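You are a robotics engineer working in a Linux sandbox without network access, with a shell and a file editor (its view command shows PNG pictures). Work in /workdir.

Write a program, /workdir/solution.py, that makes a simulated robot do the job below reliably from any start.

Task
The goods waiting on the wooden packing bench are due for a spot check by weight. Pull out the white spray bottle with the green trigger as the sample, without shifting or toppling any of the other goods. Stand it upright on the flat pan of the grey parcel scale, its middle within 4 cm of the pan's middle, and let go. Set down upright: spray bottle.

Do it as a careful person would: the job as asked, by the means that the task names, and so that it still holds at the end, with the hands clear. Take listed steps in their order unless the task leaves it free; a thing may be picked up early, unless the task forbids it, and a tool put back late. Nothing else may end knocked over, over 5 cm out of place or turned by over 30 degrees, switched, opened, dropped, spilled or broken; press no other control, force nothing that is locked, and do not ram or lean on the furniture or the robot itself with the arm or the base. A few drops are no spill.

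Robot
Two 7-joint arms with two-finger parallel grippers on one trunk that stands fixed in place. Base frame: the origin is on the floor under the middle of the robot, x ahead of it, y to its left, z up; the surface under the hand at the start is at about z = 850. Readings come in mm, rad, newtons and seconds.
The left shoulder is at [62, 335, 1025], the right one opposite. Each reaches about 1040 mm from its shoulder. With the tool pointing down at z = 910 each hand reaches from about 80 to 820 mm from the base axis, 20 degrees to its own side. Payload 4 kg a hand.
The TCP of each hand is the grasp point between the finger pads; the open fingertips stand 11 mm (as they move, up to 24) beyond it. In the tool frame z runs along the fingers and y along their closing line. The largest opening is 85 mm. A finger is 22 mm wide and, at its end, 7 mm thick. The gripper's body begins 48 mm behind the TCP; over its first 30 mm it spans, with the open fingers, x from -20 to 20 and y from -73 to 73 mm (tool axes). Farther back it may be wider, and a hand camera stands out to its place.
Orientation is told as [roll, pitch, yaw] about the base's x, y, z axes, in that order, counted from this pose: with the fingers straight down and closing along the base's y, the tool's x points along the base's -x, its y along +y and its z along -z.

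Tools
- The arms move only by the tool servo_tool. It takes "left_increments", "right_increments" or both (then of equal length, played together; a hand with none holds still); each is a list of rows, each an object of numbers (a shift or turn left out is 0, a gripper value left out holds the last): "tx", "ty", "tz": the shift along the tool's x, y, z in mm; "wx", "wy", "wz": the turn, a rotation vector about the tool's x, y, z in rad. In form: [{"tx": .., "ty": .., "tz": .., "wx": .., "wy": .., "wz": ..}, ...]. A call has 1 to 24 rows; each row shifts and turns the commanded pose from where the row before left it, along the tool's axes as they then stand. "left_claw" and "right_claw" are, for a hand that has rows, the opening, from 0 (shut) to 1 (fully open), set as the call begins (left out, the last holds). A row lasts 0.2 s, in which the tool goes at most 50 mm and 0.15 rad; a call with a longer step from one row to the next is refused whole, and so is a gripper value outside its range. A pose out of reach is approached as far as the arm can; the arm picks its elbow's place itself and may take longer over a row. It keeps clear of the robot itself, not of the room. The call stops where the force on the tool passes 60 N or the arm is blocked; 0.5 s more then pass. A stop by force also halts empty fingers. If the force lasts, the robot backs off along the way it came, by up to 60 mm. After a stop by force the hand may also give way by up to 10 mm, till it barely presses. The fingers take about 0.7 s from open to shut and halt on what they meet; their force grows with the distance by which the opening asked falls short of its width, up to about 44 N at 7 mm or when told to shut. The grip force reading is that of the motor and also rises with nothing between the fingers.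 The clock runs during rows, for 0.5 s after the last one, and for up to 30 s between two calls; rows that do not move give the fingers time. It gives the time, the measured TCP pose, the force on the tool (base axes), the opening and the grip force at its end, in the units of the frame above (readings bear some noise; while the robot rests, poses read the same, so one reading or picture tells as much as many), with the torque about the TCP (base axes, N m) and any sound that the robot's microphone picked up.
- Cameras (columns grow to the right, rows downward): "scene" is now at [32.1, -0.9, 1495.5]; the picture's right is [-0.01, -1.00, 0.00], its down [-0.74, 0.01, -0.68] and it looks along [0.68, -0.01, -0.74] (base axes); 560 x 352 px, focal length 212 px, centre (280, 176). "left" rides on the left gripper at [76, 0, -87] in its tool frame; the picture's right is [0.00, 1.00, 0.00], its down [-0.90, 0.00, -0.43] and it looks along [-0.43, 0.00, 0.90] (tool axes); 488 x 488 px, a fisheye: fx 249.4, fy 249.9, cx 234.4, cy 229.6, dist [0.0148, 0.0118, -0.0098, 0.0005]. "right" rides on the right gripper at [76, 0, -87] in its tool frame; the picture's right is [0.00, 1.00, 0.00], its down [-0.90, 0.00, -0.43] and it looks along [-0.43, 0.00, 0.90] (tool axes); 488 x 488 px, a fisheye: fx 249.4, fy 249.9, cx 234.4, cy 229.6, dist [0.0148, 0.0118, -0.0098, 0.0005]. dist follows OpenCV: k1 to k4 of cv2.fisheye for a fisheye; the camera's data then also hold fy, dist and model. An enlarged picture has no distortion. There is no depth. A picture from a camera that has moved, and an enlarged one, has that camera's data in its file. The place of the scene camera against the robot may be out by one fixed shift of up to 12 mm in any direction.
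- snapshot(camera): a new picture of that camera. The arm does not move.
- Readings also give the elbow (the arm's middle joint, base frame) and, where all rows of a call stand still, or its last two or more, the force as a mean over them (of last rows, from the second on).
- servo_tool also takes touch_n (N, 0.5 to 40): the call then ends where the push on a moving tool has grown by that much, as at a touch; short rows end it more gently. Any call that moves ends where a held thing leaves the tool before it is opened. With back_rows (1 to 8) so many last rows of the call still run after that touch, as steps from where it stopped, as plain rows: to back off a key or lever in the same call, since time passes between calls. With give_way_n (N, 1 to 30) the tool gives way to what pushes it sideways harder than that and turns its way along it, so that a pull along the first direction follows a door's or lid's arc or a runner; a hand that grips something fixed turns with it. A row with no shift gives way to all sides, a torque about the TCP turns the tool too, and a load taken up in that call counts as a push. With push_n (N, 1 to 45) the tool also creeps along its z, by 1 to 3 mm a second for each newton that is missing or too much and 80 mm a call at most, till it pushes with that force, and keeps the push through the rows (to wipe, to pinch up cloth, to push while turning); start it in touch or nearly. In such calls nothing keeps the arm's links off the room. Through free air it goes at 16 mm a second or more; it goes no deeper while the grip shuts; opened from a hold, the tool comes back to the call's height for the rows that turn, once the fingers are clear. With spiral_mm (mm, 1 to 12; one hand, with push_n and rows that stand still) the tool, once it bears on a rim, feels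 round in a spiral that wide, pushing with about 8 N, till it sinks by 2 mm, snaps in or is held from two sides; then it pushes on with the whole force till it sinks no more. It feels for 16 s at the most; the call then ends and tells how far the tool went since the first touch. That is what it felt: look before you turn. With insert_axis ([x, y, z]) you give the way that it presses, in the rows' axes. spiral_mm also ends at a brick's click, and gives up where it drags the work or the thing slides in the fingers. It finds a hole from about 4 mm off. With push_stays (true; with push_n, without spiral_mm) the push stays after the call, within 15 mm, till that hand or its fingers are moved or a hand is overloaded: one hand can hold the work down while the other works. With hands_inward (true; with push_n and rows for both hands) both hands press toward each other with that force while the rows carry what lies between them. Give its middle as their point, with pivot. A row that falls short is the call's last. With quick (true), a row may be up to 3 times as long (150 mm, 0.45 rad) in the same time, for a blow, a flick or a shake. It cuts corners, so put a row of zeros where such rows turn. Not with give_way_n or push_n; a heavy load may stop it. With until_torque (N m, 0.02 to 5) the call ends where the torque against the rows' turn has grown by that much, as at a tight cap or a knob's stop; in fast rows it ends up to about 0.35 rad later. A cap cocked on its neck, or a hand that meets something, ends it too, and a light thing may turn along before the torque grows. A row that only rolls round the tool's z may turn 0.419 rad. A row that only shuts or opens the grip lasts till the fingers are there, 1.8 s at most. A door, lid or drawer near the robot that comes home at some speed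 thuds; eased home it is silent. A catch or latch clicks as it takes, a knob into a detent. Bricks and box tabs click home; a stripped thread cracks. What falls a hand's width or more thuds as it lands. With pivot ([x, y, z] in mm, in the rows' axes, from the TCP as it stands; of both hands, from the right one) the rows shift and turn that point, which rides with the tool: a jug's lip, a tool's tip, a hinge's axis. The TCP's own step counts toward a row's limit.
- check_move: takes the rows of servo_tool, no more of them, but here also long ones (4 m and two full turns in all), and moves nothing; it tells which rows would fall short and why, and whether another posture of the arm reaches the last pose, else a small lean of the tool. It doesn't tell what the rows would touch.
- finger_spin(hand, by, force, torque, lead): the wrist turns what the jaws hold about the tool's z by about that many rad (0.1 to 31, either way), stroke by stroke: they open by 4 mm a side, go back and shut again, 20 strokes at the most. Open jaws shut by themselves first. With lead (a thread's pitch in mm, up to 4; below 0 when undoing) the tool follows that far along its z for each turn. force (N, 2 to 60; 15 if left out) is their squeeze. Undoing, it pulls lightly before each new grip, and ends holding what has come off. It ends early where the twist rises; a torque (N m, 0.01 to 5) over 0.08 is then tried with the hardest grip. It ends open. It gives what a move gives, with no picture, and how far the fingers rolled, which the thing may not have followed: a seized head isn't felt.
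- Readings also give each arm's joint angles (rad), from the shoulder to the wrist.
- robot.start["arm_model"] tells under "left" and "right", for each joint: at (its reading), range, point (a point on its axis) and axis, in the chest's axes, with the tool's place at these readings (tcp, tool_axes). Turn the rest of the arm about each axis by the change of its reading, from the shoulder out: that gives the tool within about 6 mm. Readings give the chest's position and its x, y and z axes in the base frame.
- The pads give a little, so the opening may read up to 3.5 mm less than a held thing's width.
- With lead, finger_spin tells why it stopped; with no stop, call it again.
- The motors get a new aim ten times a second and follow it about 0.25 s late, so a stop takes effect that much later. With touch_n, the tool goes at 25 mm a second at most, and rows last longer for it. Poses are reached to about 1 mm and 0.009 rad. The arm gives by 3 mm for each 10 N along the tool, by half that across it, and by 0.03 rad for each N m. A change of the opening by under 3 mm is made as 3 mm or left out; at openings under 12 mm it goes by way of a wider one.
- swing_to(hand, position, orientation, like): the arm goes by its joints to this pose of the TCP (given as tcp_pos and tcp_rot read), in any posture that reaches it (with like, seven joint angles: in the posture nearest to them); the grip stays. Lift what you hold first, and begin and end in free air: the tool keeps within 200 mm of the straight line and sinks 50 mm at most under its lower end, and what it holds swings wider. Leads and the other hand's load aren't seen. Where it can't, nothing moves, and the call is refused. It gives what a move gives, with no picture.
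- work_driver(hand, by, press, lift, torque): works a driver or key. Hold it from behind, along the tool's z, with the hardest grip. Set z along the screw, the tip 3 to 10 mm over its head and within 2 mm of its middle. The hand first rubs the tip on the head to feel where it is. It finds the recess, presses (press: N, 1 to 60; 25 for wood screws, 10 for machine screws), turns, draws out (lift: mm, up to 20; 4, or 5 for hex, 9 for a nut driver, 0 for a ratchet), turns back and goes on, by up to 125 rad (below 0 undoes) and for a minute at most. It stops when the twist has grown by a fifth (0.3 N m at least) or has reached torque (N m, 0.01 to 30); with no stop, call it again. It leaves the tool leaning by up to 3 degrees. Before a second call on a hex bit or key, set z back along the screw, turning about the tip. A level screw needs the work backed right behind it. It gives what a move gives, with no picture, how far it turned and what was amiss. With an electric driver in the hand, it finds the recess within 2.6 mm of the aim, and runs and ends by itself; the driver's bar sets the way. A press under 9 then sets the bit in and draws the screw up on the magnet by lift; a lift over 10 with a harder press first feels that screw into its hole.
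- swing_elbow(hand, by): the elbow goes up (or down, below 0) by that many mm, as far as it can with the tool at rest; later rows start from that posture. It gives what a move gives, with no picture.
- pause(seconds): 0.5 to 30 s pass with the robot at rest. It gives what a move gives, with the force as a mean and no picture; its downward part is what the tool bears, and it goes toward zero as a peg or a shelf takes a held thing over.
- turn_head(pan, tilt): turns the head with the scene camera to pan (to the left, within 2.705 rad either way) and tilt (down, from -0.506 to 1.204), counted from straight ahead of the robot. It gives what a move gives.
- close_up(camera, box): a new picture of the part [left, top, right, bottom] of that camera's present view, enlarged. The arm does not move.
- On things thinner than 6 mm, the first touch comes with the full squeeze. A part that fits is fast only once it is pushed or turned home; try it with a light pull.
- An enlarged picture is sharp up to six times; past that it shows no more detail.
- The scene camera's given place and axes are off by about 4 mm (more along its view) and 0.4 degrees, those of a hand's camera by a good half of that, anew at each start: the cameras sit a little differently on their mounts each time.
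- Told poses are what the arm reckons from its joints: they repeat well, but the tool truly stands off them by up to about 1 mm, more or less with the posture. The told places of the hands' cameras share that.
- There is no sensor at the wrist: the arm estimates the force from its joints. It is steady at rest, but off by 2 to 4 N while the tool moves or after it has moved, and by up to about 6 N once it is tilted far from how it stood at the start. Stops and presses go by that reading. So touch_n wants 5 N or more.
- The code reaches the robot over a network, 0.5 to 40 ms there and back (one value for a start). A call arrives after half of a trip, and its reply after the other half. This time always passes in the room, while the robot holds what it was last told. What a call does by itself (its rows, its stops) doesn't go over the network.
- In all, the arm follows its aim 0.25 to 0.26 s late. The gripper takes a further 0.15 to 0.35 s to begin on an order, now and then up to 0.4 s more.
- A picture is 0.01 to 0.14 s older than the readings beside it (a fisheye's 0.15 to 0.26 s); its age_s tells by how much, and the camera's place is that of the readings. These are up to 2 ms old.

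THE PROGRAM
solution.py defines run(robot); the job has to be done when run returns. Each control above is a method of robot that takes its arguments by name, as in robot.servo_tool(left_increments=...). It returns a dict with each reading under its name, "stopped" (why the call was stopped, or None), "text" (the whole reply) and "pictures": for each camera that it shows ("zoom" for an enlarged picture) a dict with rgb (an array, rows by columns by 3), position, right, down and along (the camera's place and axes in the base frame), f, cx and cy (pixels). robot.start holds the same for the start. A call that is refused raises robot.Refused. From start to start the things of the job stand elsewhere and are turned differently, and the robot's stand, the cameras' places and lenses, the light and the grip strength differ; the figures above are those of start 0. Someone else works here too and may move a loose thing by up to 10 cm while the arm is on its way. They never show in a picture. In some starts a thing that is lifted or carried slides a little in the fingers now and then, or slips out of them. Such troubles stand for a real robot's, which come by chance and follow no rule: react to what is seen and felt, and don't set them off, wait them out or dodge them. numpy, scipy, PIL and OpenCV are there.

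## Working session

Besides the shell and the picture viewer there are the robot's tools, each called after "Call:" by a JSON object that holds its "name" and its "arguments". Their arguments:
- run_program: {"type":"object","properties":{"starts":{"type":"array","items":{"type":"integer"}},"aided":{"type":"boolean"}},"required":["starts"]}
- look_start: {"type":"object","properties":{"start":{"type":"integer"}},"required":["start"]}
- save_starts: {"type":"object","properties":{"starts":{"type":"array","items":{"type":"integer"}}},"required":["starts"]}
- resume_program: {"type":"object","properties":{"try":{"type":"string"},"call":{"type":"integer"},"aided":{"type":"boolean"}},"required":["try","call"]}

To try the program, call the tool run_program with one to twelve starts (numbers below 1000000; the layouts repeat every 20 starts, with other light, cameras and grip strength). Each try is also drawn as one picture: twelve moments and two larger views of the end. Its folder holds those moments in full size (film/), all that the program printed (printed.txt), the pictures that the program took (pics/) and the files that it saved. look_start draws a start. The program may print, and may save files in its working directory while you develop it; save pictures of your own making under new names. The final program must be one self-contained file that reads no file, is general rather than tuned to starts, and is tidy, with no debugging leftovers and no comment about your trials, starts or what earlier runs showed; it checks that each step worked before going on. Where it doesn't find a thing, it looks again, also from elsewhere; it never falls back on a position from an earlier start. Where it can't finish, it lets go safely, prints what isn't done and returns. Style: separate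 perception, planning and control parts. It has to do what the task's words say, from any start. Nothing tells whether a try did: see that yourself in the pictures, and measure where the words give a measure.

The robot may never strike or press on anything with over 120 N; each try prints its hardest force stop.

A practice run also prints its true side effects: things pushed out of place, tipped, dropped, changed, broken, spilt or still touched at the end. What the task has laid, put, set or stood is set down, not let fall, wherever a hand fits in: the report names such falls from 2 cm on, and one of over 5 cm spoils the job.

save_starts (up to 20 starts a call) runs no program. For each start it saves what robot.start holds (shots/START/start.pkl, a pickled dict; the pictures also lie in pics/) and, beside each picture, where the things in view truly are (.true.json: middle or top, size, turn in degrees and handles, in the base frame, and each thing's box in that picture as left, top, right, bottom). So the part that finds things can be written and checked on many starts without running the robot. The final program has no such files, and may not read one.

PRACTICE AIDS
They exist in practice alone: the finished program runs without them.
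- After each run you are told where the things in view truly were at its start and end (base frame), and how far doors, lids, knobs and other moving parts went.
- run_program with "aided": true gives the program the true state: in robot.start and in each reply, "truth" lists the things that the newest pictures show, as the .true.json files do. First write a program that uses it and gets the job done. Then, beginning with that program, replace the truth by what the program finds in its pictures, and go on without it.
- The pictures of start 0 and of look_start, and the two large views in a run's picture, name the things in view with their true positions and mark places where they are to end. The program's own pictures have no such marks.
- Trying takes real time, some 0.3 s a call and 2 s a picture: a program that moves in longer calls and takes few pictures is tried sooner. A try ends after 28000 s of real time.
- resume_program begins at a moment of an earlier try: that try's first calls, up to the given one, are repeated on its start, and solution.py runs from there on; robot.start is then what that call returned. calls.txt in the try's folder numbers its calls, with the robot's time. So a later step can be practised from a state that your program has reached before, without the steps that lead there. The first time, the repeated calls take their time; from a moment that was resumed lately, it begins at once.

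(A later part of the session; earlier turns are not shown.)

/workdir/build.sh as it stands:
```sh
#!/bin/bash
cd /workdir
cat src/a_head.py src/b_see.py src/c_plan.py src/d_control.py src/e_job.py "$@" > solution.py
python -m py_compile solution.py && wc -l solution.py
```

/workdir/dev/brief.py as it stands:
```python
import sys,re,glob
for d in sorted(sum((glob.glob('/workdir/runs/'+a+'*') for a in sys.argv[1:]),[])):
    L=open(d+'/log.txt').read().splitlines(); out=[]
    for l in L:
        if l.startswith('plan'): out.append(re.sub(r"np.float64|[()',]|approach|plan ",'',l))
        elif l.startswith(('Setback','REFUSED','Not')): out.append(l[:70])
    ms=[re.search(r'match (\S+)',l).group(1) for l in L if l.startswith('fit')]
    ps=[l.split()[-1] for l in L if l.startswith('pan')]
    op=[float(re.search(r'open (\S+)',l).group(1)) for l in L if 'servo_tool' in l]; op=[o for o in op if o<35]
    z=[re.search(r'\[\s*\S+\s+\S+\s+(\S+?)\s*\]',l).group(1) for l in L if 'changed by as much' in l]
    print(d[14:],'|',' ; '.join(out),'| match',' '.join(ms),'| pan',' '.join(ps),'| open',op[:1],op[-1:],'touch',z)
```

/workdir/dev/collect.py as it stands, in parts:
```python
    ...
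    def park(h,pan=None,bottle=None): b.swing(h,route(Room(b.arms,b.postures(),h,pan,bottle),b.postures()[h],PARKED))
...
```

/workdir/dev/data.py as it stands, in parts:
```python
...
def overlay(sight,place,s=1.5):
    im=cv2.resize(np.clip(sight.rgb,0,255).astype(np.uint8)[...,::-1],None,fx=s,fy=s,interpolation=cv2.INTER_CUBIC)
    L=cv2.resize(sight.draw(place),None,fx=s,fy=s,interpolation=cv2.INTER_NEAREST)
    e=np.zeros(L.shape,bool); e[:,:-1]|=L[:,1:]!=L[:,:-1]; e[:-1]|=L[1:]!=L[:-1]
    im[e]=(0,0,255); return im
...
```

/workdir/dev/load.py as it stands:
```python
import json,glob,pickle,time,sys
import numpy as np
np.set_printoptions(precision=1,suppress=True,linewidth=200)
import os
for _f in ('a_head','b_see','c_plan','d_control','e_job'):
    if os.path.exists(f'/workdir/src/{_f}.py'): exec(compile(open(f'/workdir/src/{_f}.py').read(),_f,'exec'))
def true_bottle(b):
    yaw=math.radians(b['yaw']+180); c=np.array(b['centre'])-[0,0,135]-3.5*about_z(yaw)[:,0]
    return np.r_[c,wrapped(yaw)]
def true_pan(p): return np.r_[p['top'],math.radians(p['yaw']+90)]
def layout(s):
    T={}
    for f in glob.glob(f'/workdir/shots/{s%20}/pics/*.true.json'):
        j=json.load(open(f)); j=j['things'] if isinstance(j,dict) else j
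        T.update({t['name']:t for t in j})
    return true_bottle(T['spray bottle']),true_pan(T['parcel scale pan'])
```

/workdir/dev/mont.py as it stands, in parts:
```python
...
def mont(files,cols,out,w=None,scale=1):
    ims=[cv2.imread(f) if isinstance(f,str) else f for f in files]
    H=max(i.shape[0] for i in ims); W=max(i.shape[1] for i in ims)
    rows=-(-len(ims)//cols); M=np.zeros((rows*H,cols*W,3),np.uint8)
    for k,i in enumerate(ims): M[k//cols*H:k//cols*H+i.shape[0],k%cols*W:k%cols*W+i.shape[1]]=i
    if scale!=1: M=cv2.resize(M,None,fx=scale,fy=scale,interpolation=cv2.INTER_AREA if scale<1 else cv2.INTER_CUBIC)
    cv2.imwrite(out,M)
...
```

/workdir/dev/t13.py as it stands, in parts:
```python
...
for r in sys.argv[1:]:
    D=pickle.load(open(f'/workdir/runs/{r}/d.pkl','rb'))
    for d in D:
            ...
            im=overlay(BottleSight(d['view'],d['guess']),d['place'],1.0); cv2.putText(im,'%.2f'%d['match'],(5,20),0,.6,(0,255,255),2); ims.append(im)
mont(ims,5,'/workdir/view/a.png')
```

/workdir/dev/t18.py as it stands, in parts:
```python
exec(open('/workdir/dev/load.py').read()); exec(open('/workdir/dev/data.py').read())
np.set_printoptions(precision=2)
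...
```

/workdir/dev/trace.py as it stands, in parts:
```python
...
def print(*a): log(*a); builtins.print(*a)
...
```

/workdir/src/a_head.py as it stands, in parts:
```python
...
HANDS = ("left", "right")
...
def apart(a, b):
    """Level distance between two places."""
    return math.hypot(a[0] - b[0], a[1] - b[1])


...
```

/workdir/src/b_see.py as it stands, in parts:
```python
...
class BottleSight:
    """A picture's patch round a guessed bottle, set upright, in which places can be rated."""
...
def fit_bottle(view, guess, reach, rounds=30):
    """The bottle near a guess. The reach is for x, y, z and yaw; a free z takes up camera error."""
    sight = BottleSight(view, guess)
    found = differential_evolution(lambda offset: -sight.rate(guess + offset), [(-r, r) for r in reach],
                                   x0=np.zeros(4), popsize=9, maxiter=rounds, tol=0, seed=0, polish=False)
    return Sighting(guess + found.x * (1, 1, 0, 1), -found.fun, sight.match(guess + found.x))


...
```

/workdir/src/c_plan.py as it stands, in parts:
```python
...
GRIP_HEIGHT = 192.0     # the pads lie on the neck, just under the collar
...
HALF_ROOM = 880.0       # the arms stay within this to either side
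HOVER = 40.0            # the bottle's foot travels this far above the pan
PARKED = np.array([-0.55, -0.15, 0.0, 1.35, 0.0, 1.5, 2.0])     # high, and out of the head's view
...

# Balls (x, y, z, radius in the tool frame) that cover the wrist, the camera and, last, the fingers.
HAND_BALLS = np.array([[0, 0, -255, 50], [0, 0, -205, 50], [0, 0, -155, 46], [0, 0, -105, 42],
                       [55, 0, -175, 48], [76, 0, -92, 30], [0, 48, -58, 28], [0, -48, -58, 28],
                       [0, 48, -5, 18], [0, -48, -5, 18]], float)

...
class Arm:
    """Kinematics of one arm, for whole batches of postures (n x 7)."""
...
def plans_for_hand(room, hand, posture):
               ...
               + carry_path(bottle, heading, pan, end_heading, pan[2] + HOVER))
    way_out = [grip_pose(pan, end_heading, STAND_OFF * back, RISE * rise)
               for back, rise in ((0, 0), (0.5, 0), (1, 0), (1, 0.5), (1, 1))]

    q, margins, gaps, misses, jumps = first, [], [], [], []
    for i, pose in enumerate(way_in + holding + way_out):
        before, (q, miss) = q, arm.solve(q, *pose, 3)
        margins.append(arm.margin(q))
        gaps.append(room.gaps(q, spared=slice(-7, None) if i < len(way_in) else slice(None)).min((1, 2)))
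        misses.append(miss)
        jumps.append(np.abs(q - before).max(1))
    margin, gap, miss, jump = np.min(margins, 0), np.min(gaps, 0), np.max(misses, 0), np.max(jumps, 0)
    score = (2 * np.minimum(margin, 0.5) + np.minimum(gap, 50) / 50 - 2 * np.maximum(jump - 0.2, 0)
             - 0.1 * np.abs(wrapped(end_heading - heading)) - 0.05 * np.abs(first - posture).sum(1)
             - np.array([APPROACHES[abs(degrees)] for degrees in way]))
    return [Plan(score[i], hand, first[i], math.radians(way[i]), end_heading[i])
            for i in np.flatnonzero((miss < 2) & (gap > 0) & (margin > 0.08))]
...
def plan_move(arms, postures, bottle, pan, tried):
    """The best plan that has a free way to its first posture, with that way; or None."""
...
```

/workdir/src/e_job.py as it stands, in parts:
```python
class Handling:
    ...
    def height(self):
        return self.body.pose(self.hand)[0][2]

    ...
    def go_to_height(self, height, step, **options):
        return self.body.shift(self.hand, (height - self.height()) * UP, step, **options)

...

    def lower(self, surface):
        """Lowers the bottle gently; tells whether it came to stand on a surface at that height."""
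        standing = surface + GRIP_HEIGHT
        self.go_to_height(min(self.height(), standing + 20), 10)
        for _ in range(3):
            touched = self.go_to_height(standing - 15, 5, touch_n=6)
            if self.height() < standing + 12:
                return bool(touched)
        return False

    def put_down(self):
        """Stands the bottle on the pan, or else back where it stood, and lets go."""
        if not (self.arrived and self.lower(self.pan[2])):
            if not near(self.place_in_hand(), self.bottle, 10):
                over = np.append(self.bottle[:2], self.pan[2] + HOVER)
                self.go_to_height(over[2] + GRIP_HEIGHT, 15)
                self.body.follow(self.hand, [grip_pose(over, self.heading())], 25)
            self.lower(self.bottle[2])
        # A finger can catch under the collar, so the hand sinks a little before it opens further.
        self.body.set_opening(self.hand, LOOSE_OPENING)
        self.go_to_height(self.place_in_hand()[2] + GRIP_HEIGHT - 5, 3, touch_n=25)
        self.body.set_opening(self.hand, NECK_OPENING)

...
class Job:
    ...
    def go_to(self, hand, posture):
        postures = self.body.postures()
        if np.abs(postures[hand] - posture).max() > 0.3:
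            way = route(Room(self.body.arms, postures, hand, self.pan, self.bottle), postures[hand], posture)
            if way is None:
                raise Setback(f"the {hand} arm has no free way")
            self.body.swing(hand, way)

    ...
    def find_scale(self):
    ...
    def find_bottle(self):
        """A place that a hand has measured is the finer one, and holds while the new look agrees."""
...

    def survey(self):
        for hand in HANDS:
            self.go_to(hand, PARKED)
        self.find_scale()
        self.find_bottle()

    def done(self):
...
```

```bash
cd /workdir && python - <<'EOF'
p='src/c_plan.py'; s=open(p).read()
s=s.replace('HOVER = 40.0 ','HOVER = 50.0 ')
s=s.replace('''# Balls (x, y, z, radius in the tool frame) that cover the wrist, the camera and, last, the fingers.''','''# Balls (x, y, z, radius in the tool frame) round the wrist, the camera, the fingers and a held spray head.''')
s=s.replace('''[0, 48, -5, 18], [0, -48, -5, 18]], float)''','''[0, 48, -5, 18], [0, -48, -5, 18], [50, 0, -8, 65]], float)''')
s=s.replace("slice(-7, None)","slice(-8, None)")
open(p,'w').write(s)
p='src/e_job.py'; s=open(p).read()
old=s[s.index('    def lower('):s.index('    def put_down')]
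new='''    def lower(self, surface):
        """Lowers the bottle until it stands; an early touch counts if it comes again at that height."""
        standing = surface + GRIP_HEIGHT
        self.go_to_height(min(self.height(), standing + HOVER), 10)
        for _ in range(4):
            before = self.height()
            if not self.go_to_height(standing - 15, 5, touch_n=6):
                return False
            if self.height() < standing + 12 or self.height() > before - 2:
                return True
        return False

'''
s=s.replace(old,new)
s=s.replace('''    def survey(self):
        for hand in HANDS:
            self.go_to(hand, PARKED)
        self.find_scale()
        self.find_bottle()
''','''    def park(self):
        for hand in HANDS:
            self.go_to(hand, PARKED)

    def survey(self):
        self.park()
        for find in (self.find_scale, self.find_bottle):
            find()
            self.park()
''')
open(p,'w').write(s)
EOF
cat > dev/t19.py <<'EOF'
exec(open('/workdir/dev/load.py').read())
rng=np.random.default_rng(int(sys.argv[1])); bad=0
for s in range(20):
    st=pickle.load(open(f'/workdir/shots/{s}/start.pkl','rb')); arms={h:Arm(st,h) for h in HANDS}; b,pan=layout(s)
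    if int(sys.argv[1]):
        a=rng.uniform(0,6.3); b=b+[100*math.cos(a),100*math.sin(a),0,rng.uniform(-.5,.5)]
    P={h:PARKED for h in HANDS}; r=plan_move(arms,P,b,pan,[])
    print(s,b[:2].round(),r and (r[0].hand[0],round(float(r[0].score),2),round(math.degrees(r[0].approach)),round(math.degrees(r[0].end_heading)),len(r[1])),end=' | ')
EOF
(python dev/t19.py 0 > /tmp/o0 & python dev/t19.py 1 > /tmp/o1; wait); cat /tmp/o0; echo; echo; cat /tmp/o1
```

```text
0 [302. 167.] ('l', 0.87, -24, -88, 2) | 1 [564.  96.] ('l', 1.38, -90, -91, 2) | 2 [222. 171.] ('l', 0.66, -24, -91, 2) | 3 [514. 166.] ('r', 1.0, -70, 70, 1) | 4 [264. 101.] ('l', 1.24, -90, -94, 2) | 5 [570. 171.] ('l', 1.39, -80, -85, 2) | 6 [312. 155.] ('r', 1.28, -90, 62, 2) | 7 [320. 198.] ('r', 0.72, 24, 67, 2) | 8 [293. 256.] ('r', 1.15, 70, 73, 2) | 9 [335. 255.] ('l', 0.91, -24, -85, 2) | 10 [441.  82.] ('r', 1.09, -12, 62, 2) | 11 [415. 145.] ('l', 1.26, -90, -64, 2) | 12 [311. 233.] ('l', 1.16, 80, -85, 2) | 13 [439. 130.] ('r', 0.88, -90, 61, 2) | 14 [422.  66.] ('l', 1.35, -90, -91, 2) | 15 [415. 238.] ('r', 1.0, 24, 70, 2) | 16 [365. 247.] ('l', 0.77, 24, -85, 2) | 17 [300. 180.] ('r', 1.11, -90, 71, 2) | 18 [232. 113.] ('r', 1.26, 80, 63, 2) | 19 [265. 178.] ('l', 1.1, -90, -94, 2) | 

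0 [202. 159.] ('l', 0.93, -80, -88, 2) | 1 [625. 175.] ('l', 1.32, -90, -91, 2) | 2 [183. 264.] ('l', 0.5, 0, -91, 2) | 3 [562.  79.] ('r', 1.01, -70, 70, 1) | 4 [169.  70.] ('l', 1.13, -90, -94, 2) | 5 [573.  71.] ('l', 1.4, -80, -85, 2) | 6 [263. 243.] ('r', 1.07, -90, 62, 2) | 7 [286. 292.] ('r', 0.71, 24, 67, 2) | 8 [359. 331.] ('r', 0.78, 70, 73, 1) | 9 [363. 351.] ('l', 1.03, 12, -85, 2) | 10 [443. -18.] ('r', 1.12, -12, 62, 2) | 11 [315. 153.] ('r', 0.94, 90, 61, 2) | 12 [409. 210.] ('r', 1.31, -80, 71, 2) | 13 [342. 104.] ('r', 1.29, -80, 61, 2) | 14 [475. 151.] ('r', 1.32, 90, 62, 2) | 15 [315. 227.] ('r', 1.16, 70, 70, 2) | 16 [295. 176.] ('l', 1.03, 0, -85, 2) | 17 [225. 114.] ('l', 0.76, -24, -85, 2) | 18 [329. 138.] ('r', 1.18, 70, 63, 2) | 19 [168. 202.] ('l', 0.85, -90, -94, 2) | 
```

```bash
cd /workdir && ./build.sh dev/trace.py
```

```text
831 solution.py
```

Call:
{"name": "run_program", "arguments": {"starts": [101,102,104,106,108,109,110,111,112,113]}}

```text
start 101: the program ran to its end; ended at 87 s after 41 calls; force stops 0; side effects: none; picture: runs/019_start101/film.png
truly, at the start (base frame, mm): spray bottle middle [567.0, 96.0, 985.0], turned 175.0 degrees; parcel scale pan top [675.0, -200.0, 955.0], turned -90.0 degrees; glue stick middle [340.0, -10.0, 898.0], turned -90.0 degrees; parcel scale tare button middle [456.0, -260.0, 914.0], slid to -0.0 (shut 0.0, open 2.0); packing tape roll middle [340.0, -130.0, 874.0], turned -90.0 degrees; label roll middle [340.0, 280.0, 902.0], turned -90.0 degrees; print key middle [622.0, 175.0, 951.0], slid to -0.0 (shut 0.0, open 2.0); printer power key middle [622.0, 285.0, 951.0], slid to -0.0 (shut 0.0, open 2.0); parcel scale middle [655.0, -200.0, 1060.0], turned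 -90.0 degrees; label printer middle [656.0, 230.0, 900.0], turned -90.0 degrees
truly, at the end (base frame, mm): spray bottle middle [676.0, -198.0, 1090.0], turned 169.0 degrees; parcel scale pan top [675.0, -200.0, 955.0], turned -90.0 degrees; unlabelled parcel middle [370.0, 432.0, 885.0], turned -90.0 degrees; pick-up card middle [380.0, -470.0, 850.0], turned -86.0 degrees; sponge middle [520.0, 550.0, 866.0]; rubber stamp middle [540.0, -450.0, 889.0], turned -82.0 degrees; marker pen middle [480.0, -620.0, 859.0], turned -10.0 degrees; label roll middle [340.0, 280.0, 902.0], turned -90.0 degrees
truly, parts that move: parcel scale tare button slides from 0 (shut) to 2 (open) mm: -0 at the start, -0 to -0 on the way, -0 at the end; print key slides from 0 (shut) to 2 (open) mm: -0 at the start, -0 to -0 on the way, -0 at the end; printer power key slides from 0 (shut) to 2 (open) mm: -0 at the start, -0 to -0 on the way, -0 at the end; printer lid turns from 0 (shut) to 100 (open) degrees: -0 at the start, -0 to -0 on the way, -0 at the end; spray bottle trigger turns from 0 (shut) to 20 (open) degrees: -0 at the start, -0 to -0 on the way, -0 at the end; ink pad lid turns from 0 (shut) to 170 (open) degrees: 170 at the start, 170 to 170 on the way, 170 at the end
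Done: the bottle stands 2 mm from the pan's middle.

start 102: the program ran to its end; ended at 82 s after 39 calls; force stops 0; side effects: none; picture: runs/019_start102/film.png
truly, at the start (base frame, mm): spray bottle middle [221.0, 168.0, 985.0], turned 80.0 degrees; parcel scale pan top [625.0, -150.0, 955.0], turned -90.0 degrees; spray bottle trigger middle [214.0, 132.0, 1075.0], turned to -0.0 degrees (shut 0.0, open 20.0); parcel scale tare button middle [406.0, -210.0, 914.0], slid to -0.0 (shut 0.0, open 2.0); glue stick middle [290.0, 40.0, 898.0], turned -90.0 degrees; packing tape roll middle [290.0, -80.0, 874.0], turned -90.0 degrees; print key middle [572.0, 225.0, 951.0], slid to -0.0 (shut 0.0, open 2.0); label roll middle [290.0, 330.0, 902.0], turned -90.0 degrees; parcel scale middle [605.0, -150.0, 1060.0], turned -90.0 degrees; printer power key middle [572.0, 335.0, 951.0], slid to -0.0 (shut 0.0, open 2.0); printer lid middle [671.0, 280.0, 958.0], turned to -0.0 degrees (shut 0.0, open 100.0); label printer middle [606.0, 280.0, 900.0], turned -90.0 degrees
truly, at the end (base frame, mm): spray bottle middle [630.0, -160.0, 1090.0], turned 113.0 degrees; parcel scale pan top [625.0, -150.0, 955.0], turned -90.0 degrees; unlabelled parcel middle [320.0, 482.0, 885.0], turned -90.0 degrees; marker pen middle [430.0, -570.0, 859.0], turned -10.0 degrees; label roll middle [290.0, 330.0, 902.0], turned -90.0 degrees; sponge middle [470.0, 600.0, 866.0]; rubber stamp middle [490.0, -400.0, 889.0], turned -82.0 degrees; spray bottle trigger middle [645.0, -193.0, 1180.0], turned to -0.0 degrees (shut 0.0, open 20.0); pick-up card middle [330.0, -420.0, 850.0], turned -86.0 degrees
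truly, parts that move: spray bottle trigger turns from 0 (shut) to 20 (open) degrees: -0 at the start, -0 to -0 on the way, -0 at the end; parcel scale tare button slides from 0 (shut) to 2 (open) mm: -0 at the start, -0 to -0 on the way, -0 at the end; print key slides from 0 (shut) to 2 (open) mm: -0 at the start, -0 to -0 on the way, -0 at the end; printer power key slides from 0 (shut) to 2 (open) mm: -0 at the start, -0 to -0 on the way, -0 at the end; printer lid turns from 0 (shut) to 100 (open) degrees: -0 at the start, -0 to -0 on the way, -0 at the end; ink pad lid turns from 0 (shut) to 170 (open) degrees: 170 at the start, 170 to 170 on the way, 170 at the end
Done: the bottle stands 1 mm from the pan's middle.

start 104: the program ran to its end; ended at 84 s after 40 calls; force stops 0; side effects: none; picture: runs/019_start104/film.png
truly, at the start (base frame, mm): spray bottle middle [267.0, 99.0, 985.0], turned 144.0 degrees; parcel scale pan top [625.0, -200.0, 955.0], turned -90.0 degrees; spray bottle trigger middle [297.0, 78.0, 1075.0], turned to -0.0 degrees (shut 0.0, open 20.0); parcel scale tare button middle [406.0, -260.0, 914.0], slid to -0.0 (shut 0.0, open 2.0); glue stick middle [290.0, -10.0, 898.0], turned -90.0 degrees; packing tape roll middle [290.0, -130.0, 874.0], turned -90.0 degrees; print key middle [572.0, 175.0, 951.0], slid to -0.0 (shut 0.0, open 2.0); label roll middle [290.0, 280.0, 902.0], turned -90.0 degrees; printer power key middle [572.0, 285.0, 951.0], slid to -0.0 (shut 0.0, open 2.0); parcel scale middle [605.0, -200.0, 1060.0], turned -90.0 degrees; printer lid middle [671.0, 230.0, 958.0], turned to -0.0 degrees (shut 0.0, open 100.0); label printer middle [606.0, 230.0, 900.0], turned -90.0 degrees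; rubber stamp middle [490.0, -450.0, 889.0], turned -82.0 degrees; pick-up card middle [330.0, -470.0, 850.0], turned -86.0 degrees
truly, at the end (base frame, mm): spray bottle middle [634.0, -195.0, 1090.0], turned 175.0 degrees; parcel scale pan top [625.0, -200.0, 955.0], turned -90.0 degrees; unlabelled parcel middle [320.0, 432.0, 885.0], turned -90.0 degrees; rubber stamp middle [490.0, -450.0, 889.0], turned -82.0 degrees; sponge middle [470.0, 550.0, 866.0]; pick-up card middle [330.0, -470.0, 850.0], turned -86.0 degrees; marker pen middle [430.0, -620.0, 859.0], turned -10.0 degrees; parcel scale tare button middle [406.0, -260.0, 914.0], slid to -0.0 (shut 0.0, open 2.0); spray bottle trigger middle [670.0, -198.0, 1180.0], turned to -0.0 degrees (shut 0.0, open 20.0)
truly, parts that move: spray bottle trigger turns from 0 (shut) to 20 (open) degrees: -0 at the start, -0 to -0 on the way, -0 at the end; parcel scale tare button slides from 0 (shut) to 2 (open) mm: -0 at the start, -0 to -0 on the way, -0 at the end; print key slides from 0 (shut) to 2 (open) mm: -0 at the start, -0 to -0 on the way, -0 at the end; printer power key slides from 0 (shut) to 2 (open) mm: -0 at the start, -0 to -0 on the way, -0 at the end; printer lid turns from 0 (shut) to 100 (open) degrees: -0 at the start, -0 to -0 on the way, -0 at the end; ink pad lid turns from 0 (shut) to 170 (open) degrees: 170 at the start, 170 to 170 on the way, 170 at the end
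Done: the bottle stands 1 mm from the pan's middle.

start 106: the program ran to its end; ended at 83 s after 38 calls; force stops 0; side effects: none; picture: runs/019_start106/film.png
truly, at the start (base frame, mm): spray bottle middle [309.0, 153.0, 985.0], turned 37.0 degrees; parcel scale pan top [675.0, -200.0, 955.0], turned -90.0 degrees; spray bottle trigger middle [280.0, 131.0, 1075.0], turned to -0.0 degrees (shut 0.0, open 20.0); label roll middle [340.0, 280.0, 902.0], turned -90.0 degrees; parcel scale tare button middle [456.0, -260.0, 914.0], slid to -0.0 (shut 0.0, open 2.0); packing tape roll middle [340.0, -130.0, 874.0], turned -90.0 degrees; glue stick middle [340.0, -10.0, 898.0], turned -90.0 degrees; print key middle [622.0, 175.0, 951.0], slid to -0.0 (shut 0.0, open 2.0); printer power key middle [622.0, 285.0, 951.0], slid to -0.0 (shut 0.0, open 2.0); unlabelled parcel middle [370.0, 432.0, 885.0], turned -90.0 degrees; parcel scale middle [655.0, -200.0, 1060.0], turned -90.0 degrees
truly, at the end (base frame, mm): spray bottle middle [679.0, -194.0, 1090.0], turned -22.0 degrees; parcel scale pan top [675.0, -200.0, 955.0], turned -90.0 degrees; unlabelled parcel middle [370.0, 432.0, 885.0], turned -90.0 degrees; pick-up card middle [380.0, -470.0, 850.0], turned -86.0 degrees; sponge middle [520.0, 550.0, 866.0]; rubber stamp middle [540.0, -450.0, 889.0], turned -82.0 degrees; marker pen middle [480.0, -620.0, 859.0], turned -10.0 degrees; label roll middle [340.0, 280.0, 902.0], turned -90.0 degrees; spray bottle trigger middle [645.0, -180.0, 1180.0], turned to -0.0 degrees (shut 0.0, open 20.0)
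truly, parts that move: spray bottle trigger turns from 0 (shut) to 20 (open) degrees: -0 at the start, -0 to -0 on the way, -0 at the end; parcel scale tare button slides from 0 (shut) to 2 (open) mm: -0 at the start, -0 to -0 on the way, -0 at the end; print key slides from 0 (shut) to 2 (open) mm: -0 at the start, -0 to -0 on the way, -0 at the end; printer power key slides from 0 (shut) to 2 (open) mm: -0 at the start, -0 to -0 on the way, -0 at the end; printer lid turns from 0 (shut) to 100 (open) degrees: -0 at the start, -0 to -0 on the way, -0 at the end; ink pad lid turns from 0 (shut) to 170 (open) degrees: 170 at the start, 170 to 170 on the way, 170 at the end
Done: the bottle stands 4 mm from the pan's middle.

start 108: the program ran to its end; ended at 80 s after 38 calls; force stops 0; side effects: none; picture: runs/019_start108/film.png
truly, at the start (base frame, mm): spray bottle middle [294.0, 259.0, 985.0], turned -115.0 degrees; parcel scale pan top [625.0, -100.0, 955.0], turned -90.0 degrees; spray bottle trigger middle [309.0, 293.0, 1075.0], turned to -0.0 degrees (shut 0.0, open 20.0); parcel scale tare button middle [406.0, -160.0, 914.0], slid to -0.0 (shut 0.0, open 2.0); glue stick middle [290.0, 90.0, 898.0], turned -90.0 degrees; packing tape roll middle [290.0, -30.0, 874.0], turned -90.0 degrees; label roll middle [290.0, 380.0, 902.0], turned -90.0 degrees; print key middle [572.0, 275.0, 951.0], slid to -0.0 (shut 0.0, open 2.0); parcel scale middle [605.0, -100.0, 1060.0], turned -90.0 degrees; printer power key middle [572.0, 385.0, 951.0], slid to -0.0 (shut 0.0, open 2.0); rubber stamp middle [490.0, -350.0, 889.0], turned -82.0 degrees; pick-up card middle [330.0, -370.0, 850.0], turned -86.0 degrees; label printer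 middle [606.0, 330.0, 900.0], turned -90.0 degrees; printer lid middle [671.0, 330.0, 958.0], turned to -0.0 degrees (shut 0.0, open 100.0)
truly, at the end (base frame, mm): spray bottle middle [633.0, -89.0, 1090.0], turned -174.0 degrees; unlabelled parcel middle [320.0, 532.0, 885.0], turned -90.0 degrees; label roll middle [290.0, 380.0, 902.0], turned -90.0 degrees; marker pen middle [430.0, -520.0, 859.0], turned -10.0 degrees; sponge middle [470.0, 650.0, 866.0]; rubber stamp middle [490.0, -350.0, 889.0], turned -82.0 degrees
truly, parts that move: spray bottle trigger turns from 0 (shut) to 20 (open) degrees: -0 at the start, -0 to -0 on the way, -0 at the end; parcel scale tare button slides from 0 (shut) to 2 (open) mm: -0 at the start, -0 to -0 on the way, -0 at the end; print key slides from 0 (shut) to 2 (open) mm: -0 at the start, -0 to -0 on the way, -0 at the end; printer power key slides from 0 (shut) to 2 (open) mm: -0 at the start, -0 to -0 on the way, -0 at the end; printer lid turns from 0 (shut) to 100 (open) degrees: -0 at the start, -0 to -0 on the way, -0 at the end; ink pad lid turns from 0 (shut) to 170 (open) degrees: 170 at the start, 170 to 170 on the way, 170 at the end
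Done: the bottle stands 2 mm from the pan's middle.

start 109: the program ran to its end; ended at 84 s after 39 calls; force stops 0; side effects: none; picture: runs/019_start109/film.png
truly, at the start (base frame, mm): spray bottle middle [336.0, 252.0, 985.0], turned 107.0 degrees; parcel scale pan top [675.0, -100.0, 955.0], turned -90.0 degrees; spray bottle trigger middle [346.0, 216.0, 1075.0], turned to -0.0 degrees (shut 0.0, open 20.0); parcel scale tare button middle [456.0, -160.0, 914.0], slid to -0.0 (shut 0.0, open 2.0); glue stick middle [340.0, 90.0, 898.0], turned -90.0 degrees; packing tape roll middle [340.0, -30.0, 874.0], turned -90.0 degrees; label roll middle [340.0, 380.0, 902.0], turned -90.0 degrees; print key middle [622.0, 275.0, 951.0], slid to -0.0 (shut 0.0, open 2.0); parcel scale middle [655.0, -100.0, 1060.0], turned -90.0 degrees; printer power key middle [622.0, 385.0, 951.0], slid to -0.0 (shut 0.0, open 2.0)
truly, at the end (base frame, mm): spray bottle middle [676.0, -103.0, 1090.0], turned 118.0 degrees; parcel scale pan top [675.0, -100.0, 955.0], turned -90.0 degrees; unlabelled parcel middle [370.0, 532.0, 885.0], turned -90.0 degrees; label roll middle [340.0, 380.0, 902.0], turned -90.0 degrees; marker pen middle [480.0, -520.0, 859.0], turned -10.0 degrees
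truly, parts that move: spray bottle trigger turns from 0 (shut) to 20 (open) degrees: -0 at the start, -0 to -0 on the way, -0 at the end; parcel scale tare button slides from 0 (shut) to 2 (open) mm: -0 at the start, -0 to -0 on the way, -0 at the end; print key slides from 0 (shut) to 2 (open) mm: -0 at the start, -0 to -0 on the way, -0 at the end; printer power key slides from 0 (shut) to 2 (open) mm: -0 at the start, -0 to -0 on the way, -0 at the end; printer lid turns from 0 (shut) to 100 (open) degrees: -0 at the start, -0 to -0 on the way, -0 at the end; ink pad lid turns from 0 (shut) to 170 (open) degrees: 170 at the start, 170 to 170 on the way, 170 at the end
Done: the bottle stands 4 mm from the pan's middle.

start 110: the program ran to its end; ended at 80 s after 38 calls; force stops 0; side effects: none; picture: runs/019_start110/film.png
truly, at the start (base frame, mm): spray bottle middle [439.0, 85.0, 985.0], turned -51.0 degrees; parcel scale pan top [675.0, -200.0, 955.0], turned -90.0 degrees; spray bottle trigger middle [416.0, 113.0, 1075.0], turned to -0.0 degrees (shut 0.0, open 20.0); parcel scale tare button middle [456.0, -260.0, 914.0], slid to -0.0 (shut 0.0, open 2.0); glue stick middle [340.0, -10.0, 898.0], turned -90.0 degrees; packing tape roll middle [340.0, -130.0, 874.0], turned -90.0 degrees; label roll middle [340.0, 280.0, 902.0], turned -90.0 degrees; print key middle [622.0, 175.0, 951.0], slid to -0.0 (shut 0.0, open 2.0); pick-up card middle [380.0, -470.0, 850.0], turned -86.0 degrees; parcel scale middle [655.0, -200.0, 1060.0], turned -90.0 degrees; label printer middle [656.0, 230.0, 900.0], turned -90.0 degrees
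truly, at the end (base frame, mm): spray bottle middle [680.0, -191.0, 1090.0], turned -105.0 degrees; parcel scale pan top [675.0, -200.0, 955.0], turned -90.0 degrees; unlabelled parcel middle [370.0, 432.0, 885.0], turned -90.0 degrees; pick-up card middle [380.0, -470.0, 850.0], turned -86.0 degrees; sponge middle [520.0, 550.0, 866.0]; rubber stamp middle [540.0, -450.0, 889.0], turned -82.0 degrees; marker pen middle [480.0, -620.0, 859.0], turned -10.0 degrees; label roll middle [340.0, 280.0, 902.0], turned -90.0 degrees
truly, parts that move: spray bottle trigger turns from 0 (shut) to 20 (open) degrees: -0 at the start, -0 to -0 on the way, -0 at the end; parcel scale tare button slides from 0 (shut) to 2 (open) mm: -0 at the start, -0 to -0 on the way, -0 at the end; print key slides from 0 (shut) to 2 (open) mm: -0 at the start, -0 to -0 on the way, -0 at the end; printer lid turns from 0 (shut) to 100 (open) degrees: -0 at the start, -0 to -0 on the way, -0 at the end; printer power key slides from 0 (shut) to 2 (open) mm: -0 at the start, -0 to -0 on the way, -0 at the end; ink pad lid turns from 0 (shut) to 170 (open) degrees: 170 at the start, 170 to 170 on the way, 170 at the end
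Done: the bottle stands 5 mm from the pan's middle.

start 111: the program ran to its end; ended at 81 s after 37 calls; force stops 0; side effects: none; picture: runs/019_start111/film.png
truly, at the start (base frame, mm): spray bottle middle [418.0, 144.0, 985.0], turned 169.0 degrees; parcel scale pan top [725.0, -200.0, 955.0], turned -90.0 degrees; spray bottle trigger middle [454.0, 137.0, 1075.0], turned to -0.0 degrees (shut 0.0, open 20.0); label roll middle [390.0, 280.0, 902.0], turned -90.0 degrees; glue stick middle [390.0, -10.0, 898.0], turned -90.0 degrees; packing tape roll middle [390.0, -130.0, 874.0], turned -90.0 degrees; parcel scale tare button middle [506.0, -260.0, 914.0], slid to -0.0 (shut 0.0, open 2.0); print key middle [672.0, 175.0, 951.0], slid to -0.0 (shut 0.0, open 2.0); unlabelled parcel middle [420.0, 432.0, 885.0], turned -90.0 degrees; printer power key middle [672.0, 285.0, 951.0], slid to -0.0 (shut 0.0, open 2.0)
truly, at the end (base frame, mm): spray bottle middle [730.0, -198.0, 1090.0], turned -152.0 degrees; parcel scale pan top [725.0, -200.0, 955.0], turned -90.0 degrees; unlabelled parcel middle [420.0, 432.0, 885.0], turned -90.0 degrees; pick-up card middle [430.0, -470.0, 850.0], turned -86.0 degrees; label roll middle [390.0, 280.0, 902.0], turned -90.0 degrees
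truly, parts that move: spray bottle trigger turns from 0 (shut) to 20 (open) degrees: -0 at the start, -0 to -0 on the way, -0 at the end; parcel scale tare button slides from 0 (shut) to 2 (open) mm: -0 at the start, -0 to -0 on the way, -0 at the end; print key slides from 0 (shut) to 2 (open) mm: -0 at the start, -0 to -0 on the way, -0 at the end; printer power key slides from 0 (shut) to 2 (open) mm: -0 at the start, -0 to -0 on the way, -0 at the end; printer lid turns from 0 (shut) to 100 (open) degrees: -0 at the start, -0 to -0 on the way, -0 at the end; ink pad lid turns from 0 (shut) to 170 (open) degrees: 170 at the start, 170 to 170 on the way, 170 at the end
Done: the bottle stands 1 mm from the pan's middle.

start 112: the program ran to its end; ended at 86 s after 39 calls; force stops 0; side effects: none; picture: runs/019_start112/film.png
truly, at the start (base frame, mm): spray bottle middle [308.0, 233.0, 985.0], turned -3.0 degrees; parcel scale pan top [675.0, -100.0, 955.0], turned -90.0 degrees; spray bottle trigger middle [271.0, 235.0, 1075.0], turned to -0.0 degrees (shut 0.0, open 20.0); parcel scale tare button middle [456.0, -160.0, 914.0], slid to -0.0 (shut 0.0, open 2.0); glue stick middle [340.0, 90.0, 898.0], turned -90.0 degrees; packing tape roll middle [340.0, -30.0, 874.0], turned -90.0 degrees; label roll middle [340.0, 380.0, 902.0], turned -90.0 degrees; print key middle [622.0, 275.0, 951.0], slid to -0.0 (shut 0.0, open 2.0); parcel scale middle [655.0, -100.0, 1060.0], turned -90.0 degrees; printer power key middle [622.0, 385.0, 951.0], slid to -0.0 (shut 0.0, open 2.0)
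truly, at the end (base frame, mm): spray bottle middle [678.0, -107.0, 1090.0], turned 10.0 degrees; unlabelled parcel middle [370.0, 533.0, 885.0], turned -90.0 degrees; label roll middle [340.0, 380.0, 902.0], turned -90.0 degrees; marker pen middle [480.0, -520.0, 859.0], turned -10.0 degrees
truly, parts that move: spray bottle trigger turns from 0 (shut) to 20 (open) degrees: -0 at the start, -0 to -0 on the way, -0 at the end; parcel scale tare button slides from 0 (shut) to 2 (open) mm: -0 at the start, -0 to -0 on the way, -0 at the end; print key slides from 0 (shut) to 2 (open) mm: -0 at the start, -0 to -0 on the way, -0 at the end; printer power key slides from 0 (shut) to 2 (open) mm: -0 at the start, -0 to -0 on the way, -0 at the end; printer lid turns from 0 (shut) to 100 (open) degrees: -0 at the start, -0 to -0 on the way, -0 at the end; ink pad lid turns from 0 (shut) to 170 (open) degrees: 170 at the start, 170 to 170 on the way, 170 at the end
Done: the bottle stands 2 mm from the pan's middle.

start 113: the program ran to its end; ended at 82 s after 38 calls; force stops 0; side effects: none; picture: runs/019_start113/film.png
truly, at the start (base frame, mm): spray bottle middle [436.0, 128.0, 985.0], turned 39.0 degrees; parcel scale pan top [725.0, -200.0, 955.0], turned -90.0 degrees; spray bottle trigger middle [408.0, 105.0, 1075.0], turned to -0.0 degrees (shut 0.0, open 20.0); label roll middle [390.0, 280.0, 902.0], turned -90.0 degrees; packing tape roll middle [390.0, -130.0, 874.0], turned -90.0 degrees; glue stick middle [390.0, -10.0, 898.0], turned -90.0 degrees; parcel scale tare button middle [506.0, -260.0, 914.0], slid to -0.0 (shut 0.0, open 2.0); print key middle [672.0, 175.0, 951.0], slid to -0.0 (shut 0.0, open 2.0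); unlabelled parcel middle [420.0, 432.0, 885.0], turned -90.0 degrees; printer power key middle [672.0, 285.0, 951.0], slid to -0.0 (shut 0.0, open 2.0)
truly, at the end (base frame, mm): spray bottle middle [719.0, -197.0, 1090.0], turned -28.0 degrees; parcel scale pan top [725.0, -200.0, 955.0], turned -90.0 degrees; unlabelled parcel middle [420.0, 432.0, 885.0], turned -90.0 degrees; pick-up card middle [430.0, -470.0, 850.0], turned -86.0 degrees; label roll middle [390.0, 280.0, 902.0], turned -90.0 degrees
truly, parts that move: spray bottle trigger turns from 0 (shut) to 20 (open) degrees: -0 at the start, -0 to -0 on the way, -0 at the end; parcel scale tare button slides from 0 (shut) to 2 (open) mm: -0 at the start, -0 to -0 on the way, -0 at the end; print key slides from 0 (shut) to 2 (open) mm: -0 at the start, -0 to -0 on the way, -0 at the end; printer power key slides from 0 (shut) to 2 (open) mm: -0 at the start, -0 to -0 on the way, -0 at the end; printer lid turns from 0 (shut) to 100 (open) degrees: -0 at the start, -0 to -0 on the way, -0 at the end; ink pad lid turns from 0 (shut) to 170 (open) degrees: 170 at the start, 170 to 170 on the way, 170 at the end
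Done: the bottle stands 1 mm from the pan's middle.
```

```bash
cd /workdir && python dev/brief.py 019 | cut -c1-220; cat > dev/ends.py <<'EOF'
import sys,glob,cv2,numpy as np
sys.path.insert(0,'/workdir/dev'); from mont import mont
ims=[]
for d in sorted(sum((glob.glob('/workdir/runs/'+a+'*') for a in sys.argv[1:]),[])):
    im=cv2.imread(sorted(glob.glob(d+'/film/*.png'))[-1]); h,w=im.shape[:2]
    im=cv2.resize(im[:int(h*.85),int(w*.15):int(w*.85)],(320,244),interpolation=cv2.INTER_AREA); cv2.putText(im,d.split('start')[1],(4,18),0,.6,(0,255,255),2); ims.append(im)
mont(ims,5,'/workdir/view/a.png')
EOF
python dev/ends.py 019
```

```text
019_start101 | left 1.39  -80 end -91 2 | match 0.44 0.54 0.73 0.77 0.8 0.76 0.76 0.6 | pan 0.77 0.37 0.48 0.69 | open [29.6] [29.6] touch ['1148.']
019_start102 | left 0.72  -24 end -91 2 | match 0.7 0.52 0.55 0.63 0.59 0.66 0.7 | pan 0.76 0.47 0.49 0.63 | open [30.0] [29.7] touch ['1147.2']
019_start104 | left 1.29  -90 end -93 2 | match 0.72 0.68 0.59 0.67 0.77 0.74 0.63 | pan 0.77 0.46 0.43 0.66 | open [29.9] [30.4] touch ['1151.9']
019_start106 | right 1.28  -90 end 63 2 | match 0.73 0.74 0.77 0.81 0.77 0.77 0.85 | pan 0.82 0.28 0.53 0.71 | open [30.0] [29.2] touch ['1151.2']
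019_start108 | right 1.14  70 end 73 2 | match 0.66 0.66 0.7 0.74 0.7 0.69 0.66 | pan 0.81 0.4 0.52 0.71 | open [30.0] [30.0] touch ['1148.8']
019_start109 | left 0.93  -24 end -86 2 | match 0.68 0.65 0.68 0.73 0.7 0.61 0.69 | pan 0.74 0.26 0.48 0.63 | open [29.4] [29.4] touch ['1147.2']
019_start110 | right 1.1  -12 end 63 2 | match 0.76 0.65 0.74 0.71 0.69 0.68 0.76 | pan 0.72 0.39 0.39 0.57 | open [30.0] [30.0] touch ['1145.9']
019_start111 | left 1.23  -90 end -64 2 | match 0.66 0.7 0.78 0.79 0.79 0.73 0.75 | pan 0.74 0.27 0.51 0.62 | open [30.0] [29.6] touch ['1149.4']
019_start112 | left 1.21  80 end -85 2 | match 0.72 0.64 0.67 0.72 0.72 0.76 0.75 | pan 0.77 0.4 0.45 0.69 | open [29.9] [29.2] touch ['1154.1']
019_start113 | right 1.0  -90 end 62 2 | match 0.77 0.74 0.76 0.8 0.75 0.75 0.85 | pan 0.77 0.27 0.43 0.66 | open [31.6] [31.6] touch ['1147.1']
```

View /workdir/view/a.png

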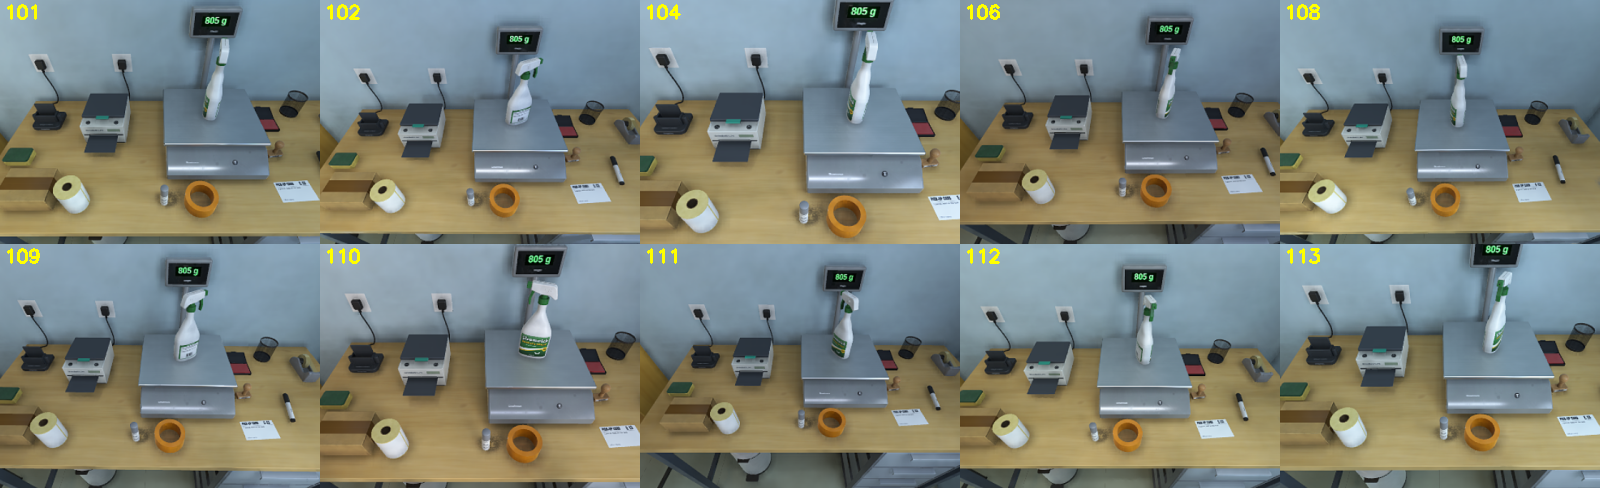

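```bash
cd /workdir && grep "^fit" runs/019_start101/log.txt | head -3; cat > dev/t20.py <<'EOF'
exec(open('/workdir/dev/load.py').read()); exec(open('/workdir/dev/data.py').read())
ims=[]
for r in sys.argv[1:]:
    D=pickle.load(open(f'/workdir/runs/{r}/d.pkl','rb'))
    for d in D:
        if d['cam']=='scene':
            s=BottleSight(d['view'],d['guess']); im=overlay(s,d['place'],1.0); cv2.putText(im,'%.2f'%d['match'],(5,20),0,.6,(0,255,255),2)
            ims.append(np.vstack([im,np.clip(s.rgb,0,255).astype(np.uint8)[...,::-1]]))
mont(ims,5,'/workdir/view/a.png')
EOF
python dev/t20.py 019_start101 018_start85
```

```text
fit scene [554.9  93.3 850. ] -7.0 rating 2381 match 0.44 err 
fit scene [564.   89.8 850. ] -5.4 rating 2225 match 0.54 err 
fit left [564.8 100.2 850. ] -5.4 rating 3705 match 0.73 err 
```

View /workdir/view/a.png

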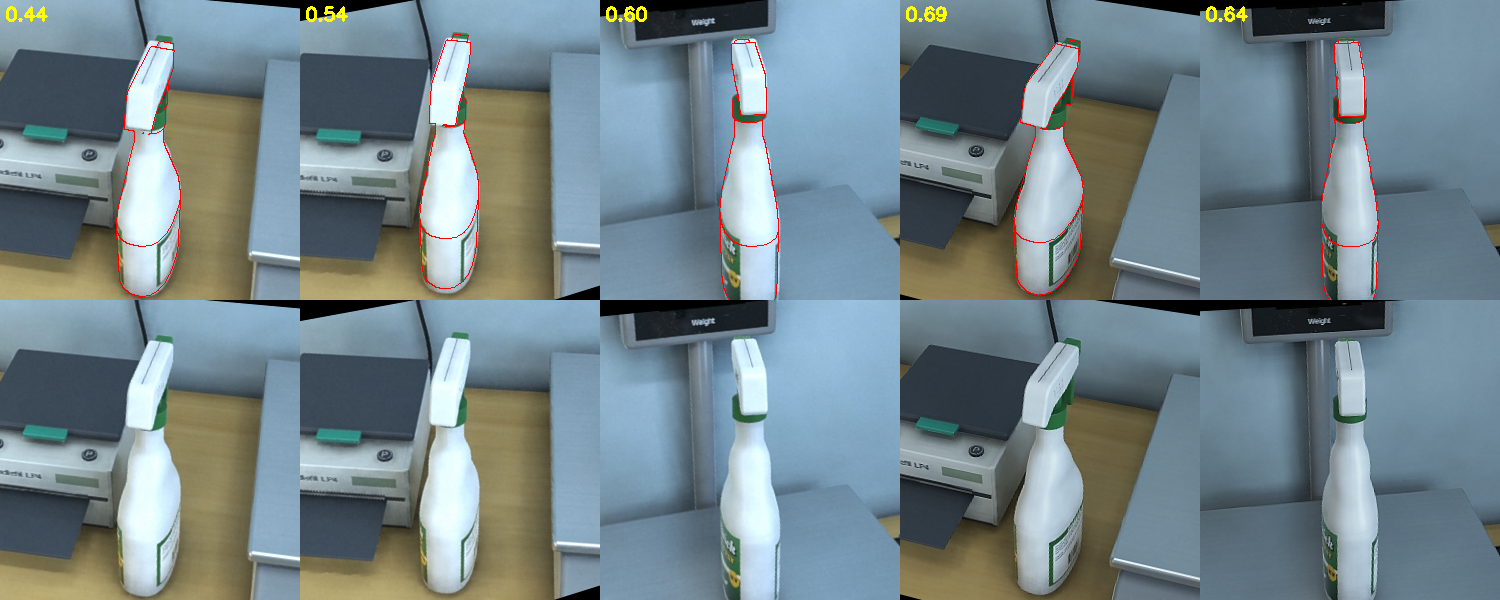

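```bash
cd /workdir && cat > dev/t21.py <<'EOF'
exec(open('/workdir/dev/load.py').read()); exec(open('/workdir/dev/data.py').read())
np.set_printoptions(precision=2)
reach=eval(sys.argv[1]); M=[];E=[]
for f in sorted(glob.glob('/workdir/runs/01[3489]*/d.pkl')):
    D=pickle.load(open(f,'rb')); s=int(re.search(r'start(\d+)',f).group(1)); b,_=layout(s)
    for k,d in enumerate(D):
        if d['cam']=='scene':
            r=fit_bottle(d['view'],d['guess'],reach); M.append(r.match)
            if k==0: E.append(apart(r.place,b))
print(reach,'match',np.sort(M)[:8],np.median(M),'err',np.sort(E)[-6:],np.median(E))
EOF
(python dev/t21.py "(15,15,1,.3)" & python dev/t21.py "(20,20,8,.3)"; wait; python dev/t21.py "(25,25,14,.3)" & python dev/t21.py "(20,20,14,.2)"; wait)
```

```text
(15, 15, 1, 0.3) match [0.44 0.54 0.58 0.58 0.6  0.63 0.63 0.64] 0.6995732 err [ 9.56 10.61 10.81 11.21 15.12 17.62] 6.8985512599475625
(20, 20, 8, 0.3) match [0.53 0.54 0.6  0.61 0.64 0.65 0.65 0.66] 0.7401543 err [10.54 11.14 11.69 14.2  14.74 14.9 ] 8.079176465585963
(25, 25, 14, 0.3) match [0.65 0.65 0.66 0.67 0.67 0.68 0.68 0.68] 0.7506801 err [12.65 13.02 13.23 16.24 17.34 20.35] 9.624372435160028
(20, 20, 14, 0.2) match [0.63 0.65 0.66 0.66 0.66 0.67 0.68 0.68] 0.7487608 err [10.99 13.57 13.89 16.33 17.04 20.14] 9.676048551659319
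```

```bash
cd /workdir && grep -l "left the tool" runs/*/printed.txt | head; grep -h -A1 "left the tool" runs/00[78]*/printed.txt runs/010*/printed.txt | cut -c1-260 | head -20
```

```text
(no output)
```

```bash
cd /workdir && grep -rl "left the" runs --include=*.txt | head; for r in 007_start14 007_start16 007_start27; do echo == $r; tail -12 runs/$r/printed.txt | cut -c1-200; ls runs/$r; done
```

```text
runs/007_start27/log.txt
runs/008_start16/log.txt
runs/007_start16/log.txt
runs/007_start14/log.txt
runs/008_start27/log.txt
runs/008_start14/log.txt
== 007_start14
calls.txt
film
film.png
log.txt
pics
printed.txt
solution.py
== 007_start16
calls.txt
film
film.png
log.txt
pics
printed.txt
solution.py
== 007_start27
calls.txt
film
film.png
log.txt
pics
printed.txt
solution.py
```

```bash
cd /workdir && grep -h -A1 "left the" runs/00[78]_*/log.txt | cut -c1-330 | head -14
```

```text
go right [ 419.   67. 1238.] [418.9, 67.2, 1185.1] stopped in row 5 (right hand): the held thing left the tool; the commanded pose is now the measured one [0.864, 0.398, -0.489, 1.136, 0.784, 1.564, -1.422] [0.6, 2.4, 0.0] [-0.28, -0.04, -0.3] 0.0 34.7
  ## lift 34.7 [423.0, 63.0, 985.0] 172.0 0 [850.0, 1120.0] in hand [-110.16    3.59  167.11]
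--
stopped in row 5 (right hand): the held thing left the tool; the commanded pose is now the measured one
--
go right [ 364.  245. 1238.] [363.3, 244.9, 1178.4] stopped in row 5 (right hand): the held thing left the tool; the commanded pose is now the measured one [0.995, 0.417, -0.295, 1.105, 0.374, 1.07, -0.461] [2.1, -0.7, 0.3] [-0.1, 0.28, 0.2] 0.0 26.0
  ## lift 26.0 [367.0, 247.0, 985.0] 50.0 0 [850.0, 1120.0] in hand [-108.46    2.53  160.16]
--
stopped in row 5 (right hand): the held thing left the tool; the commanded pose is now the measured one
--
go right [ 319.  195. 1238.] [319.7, 195.1, 1237.8] stopped in row 8 (right hand): the held thing left the tool; the commanded pose is now the measured one [0.85, 0.283, -0.192, 1.094, -0.192, 1.211, 0.428] [0.8, -0.3, 0.7] [-0.23, 0.0, 0.19] 0.0 22.9
  ## lift 22.9 [196.0, 27.0, 889.0] -6.0 119 [774.0, 1005.0] in hand [-350.32  -98.63  181.03]
--
stopped in row 8 (right hand): the held thing left the tool; the commanded pose is now the measured one
```

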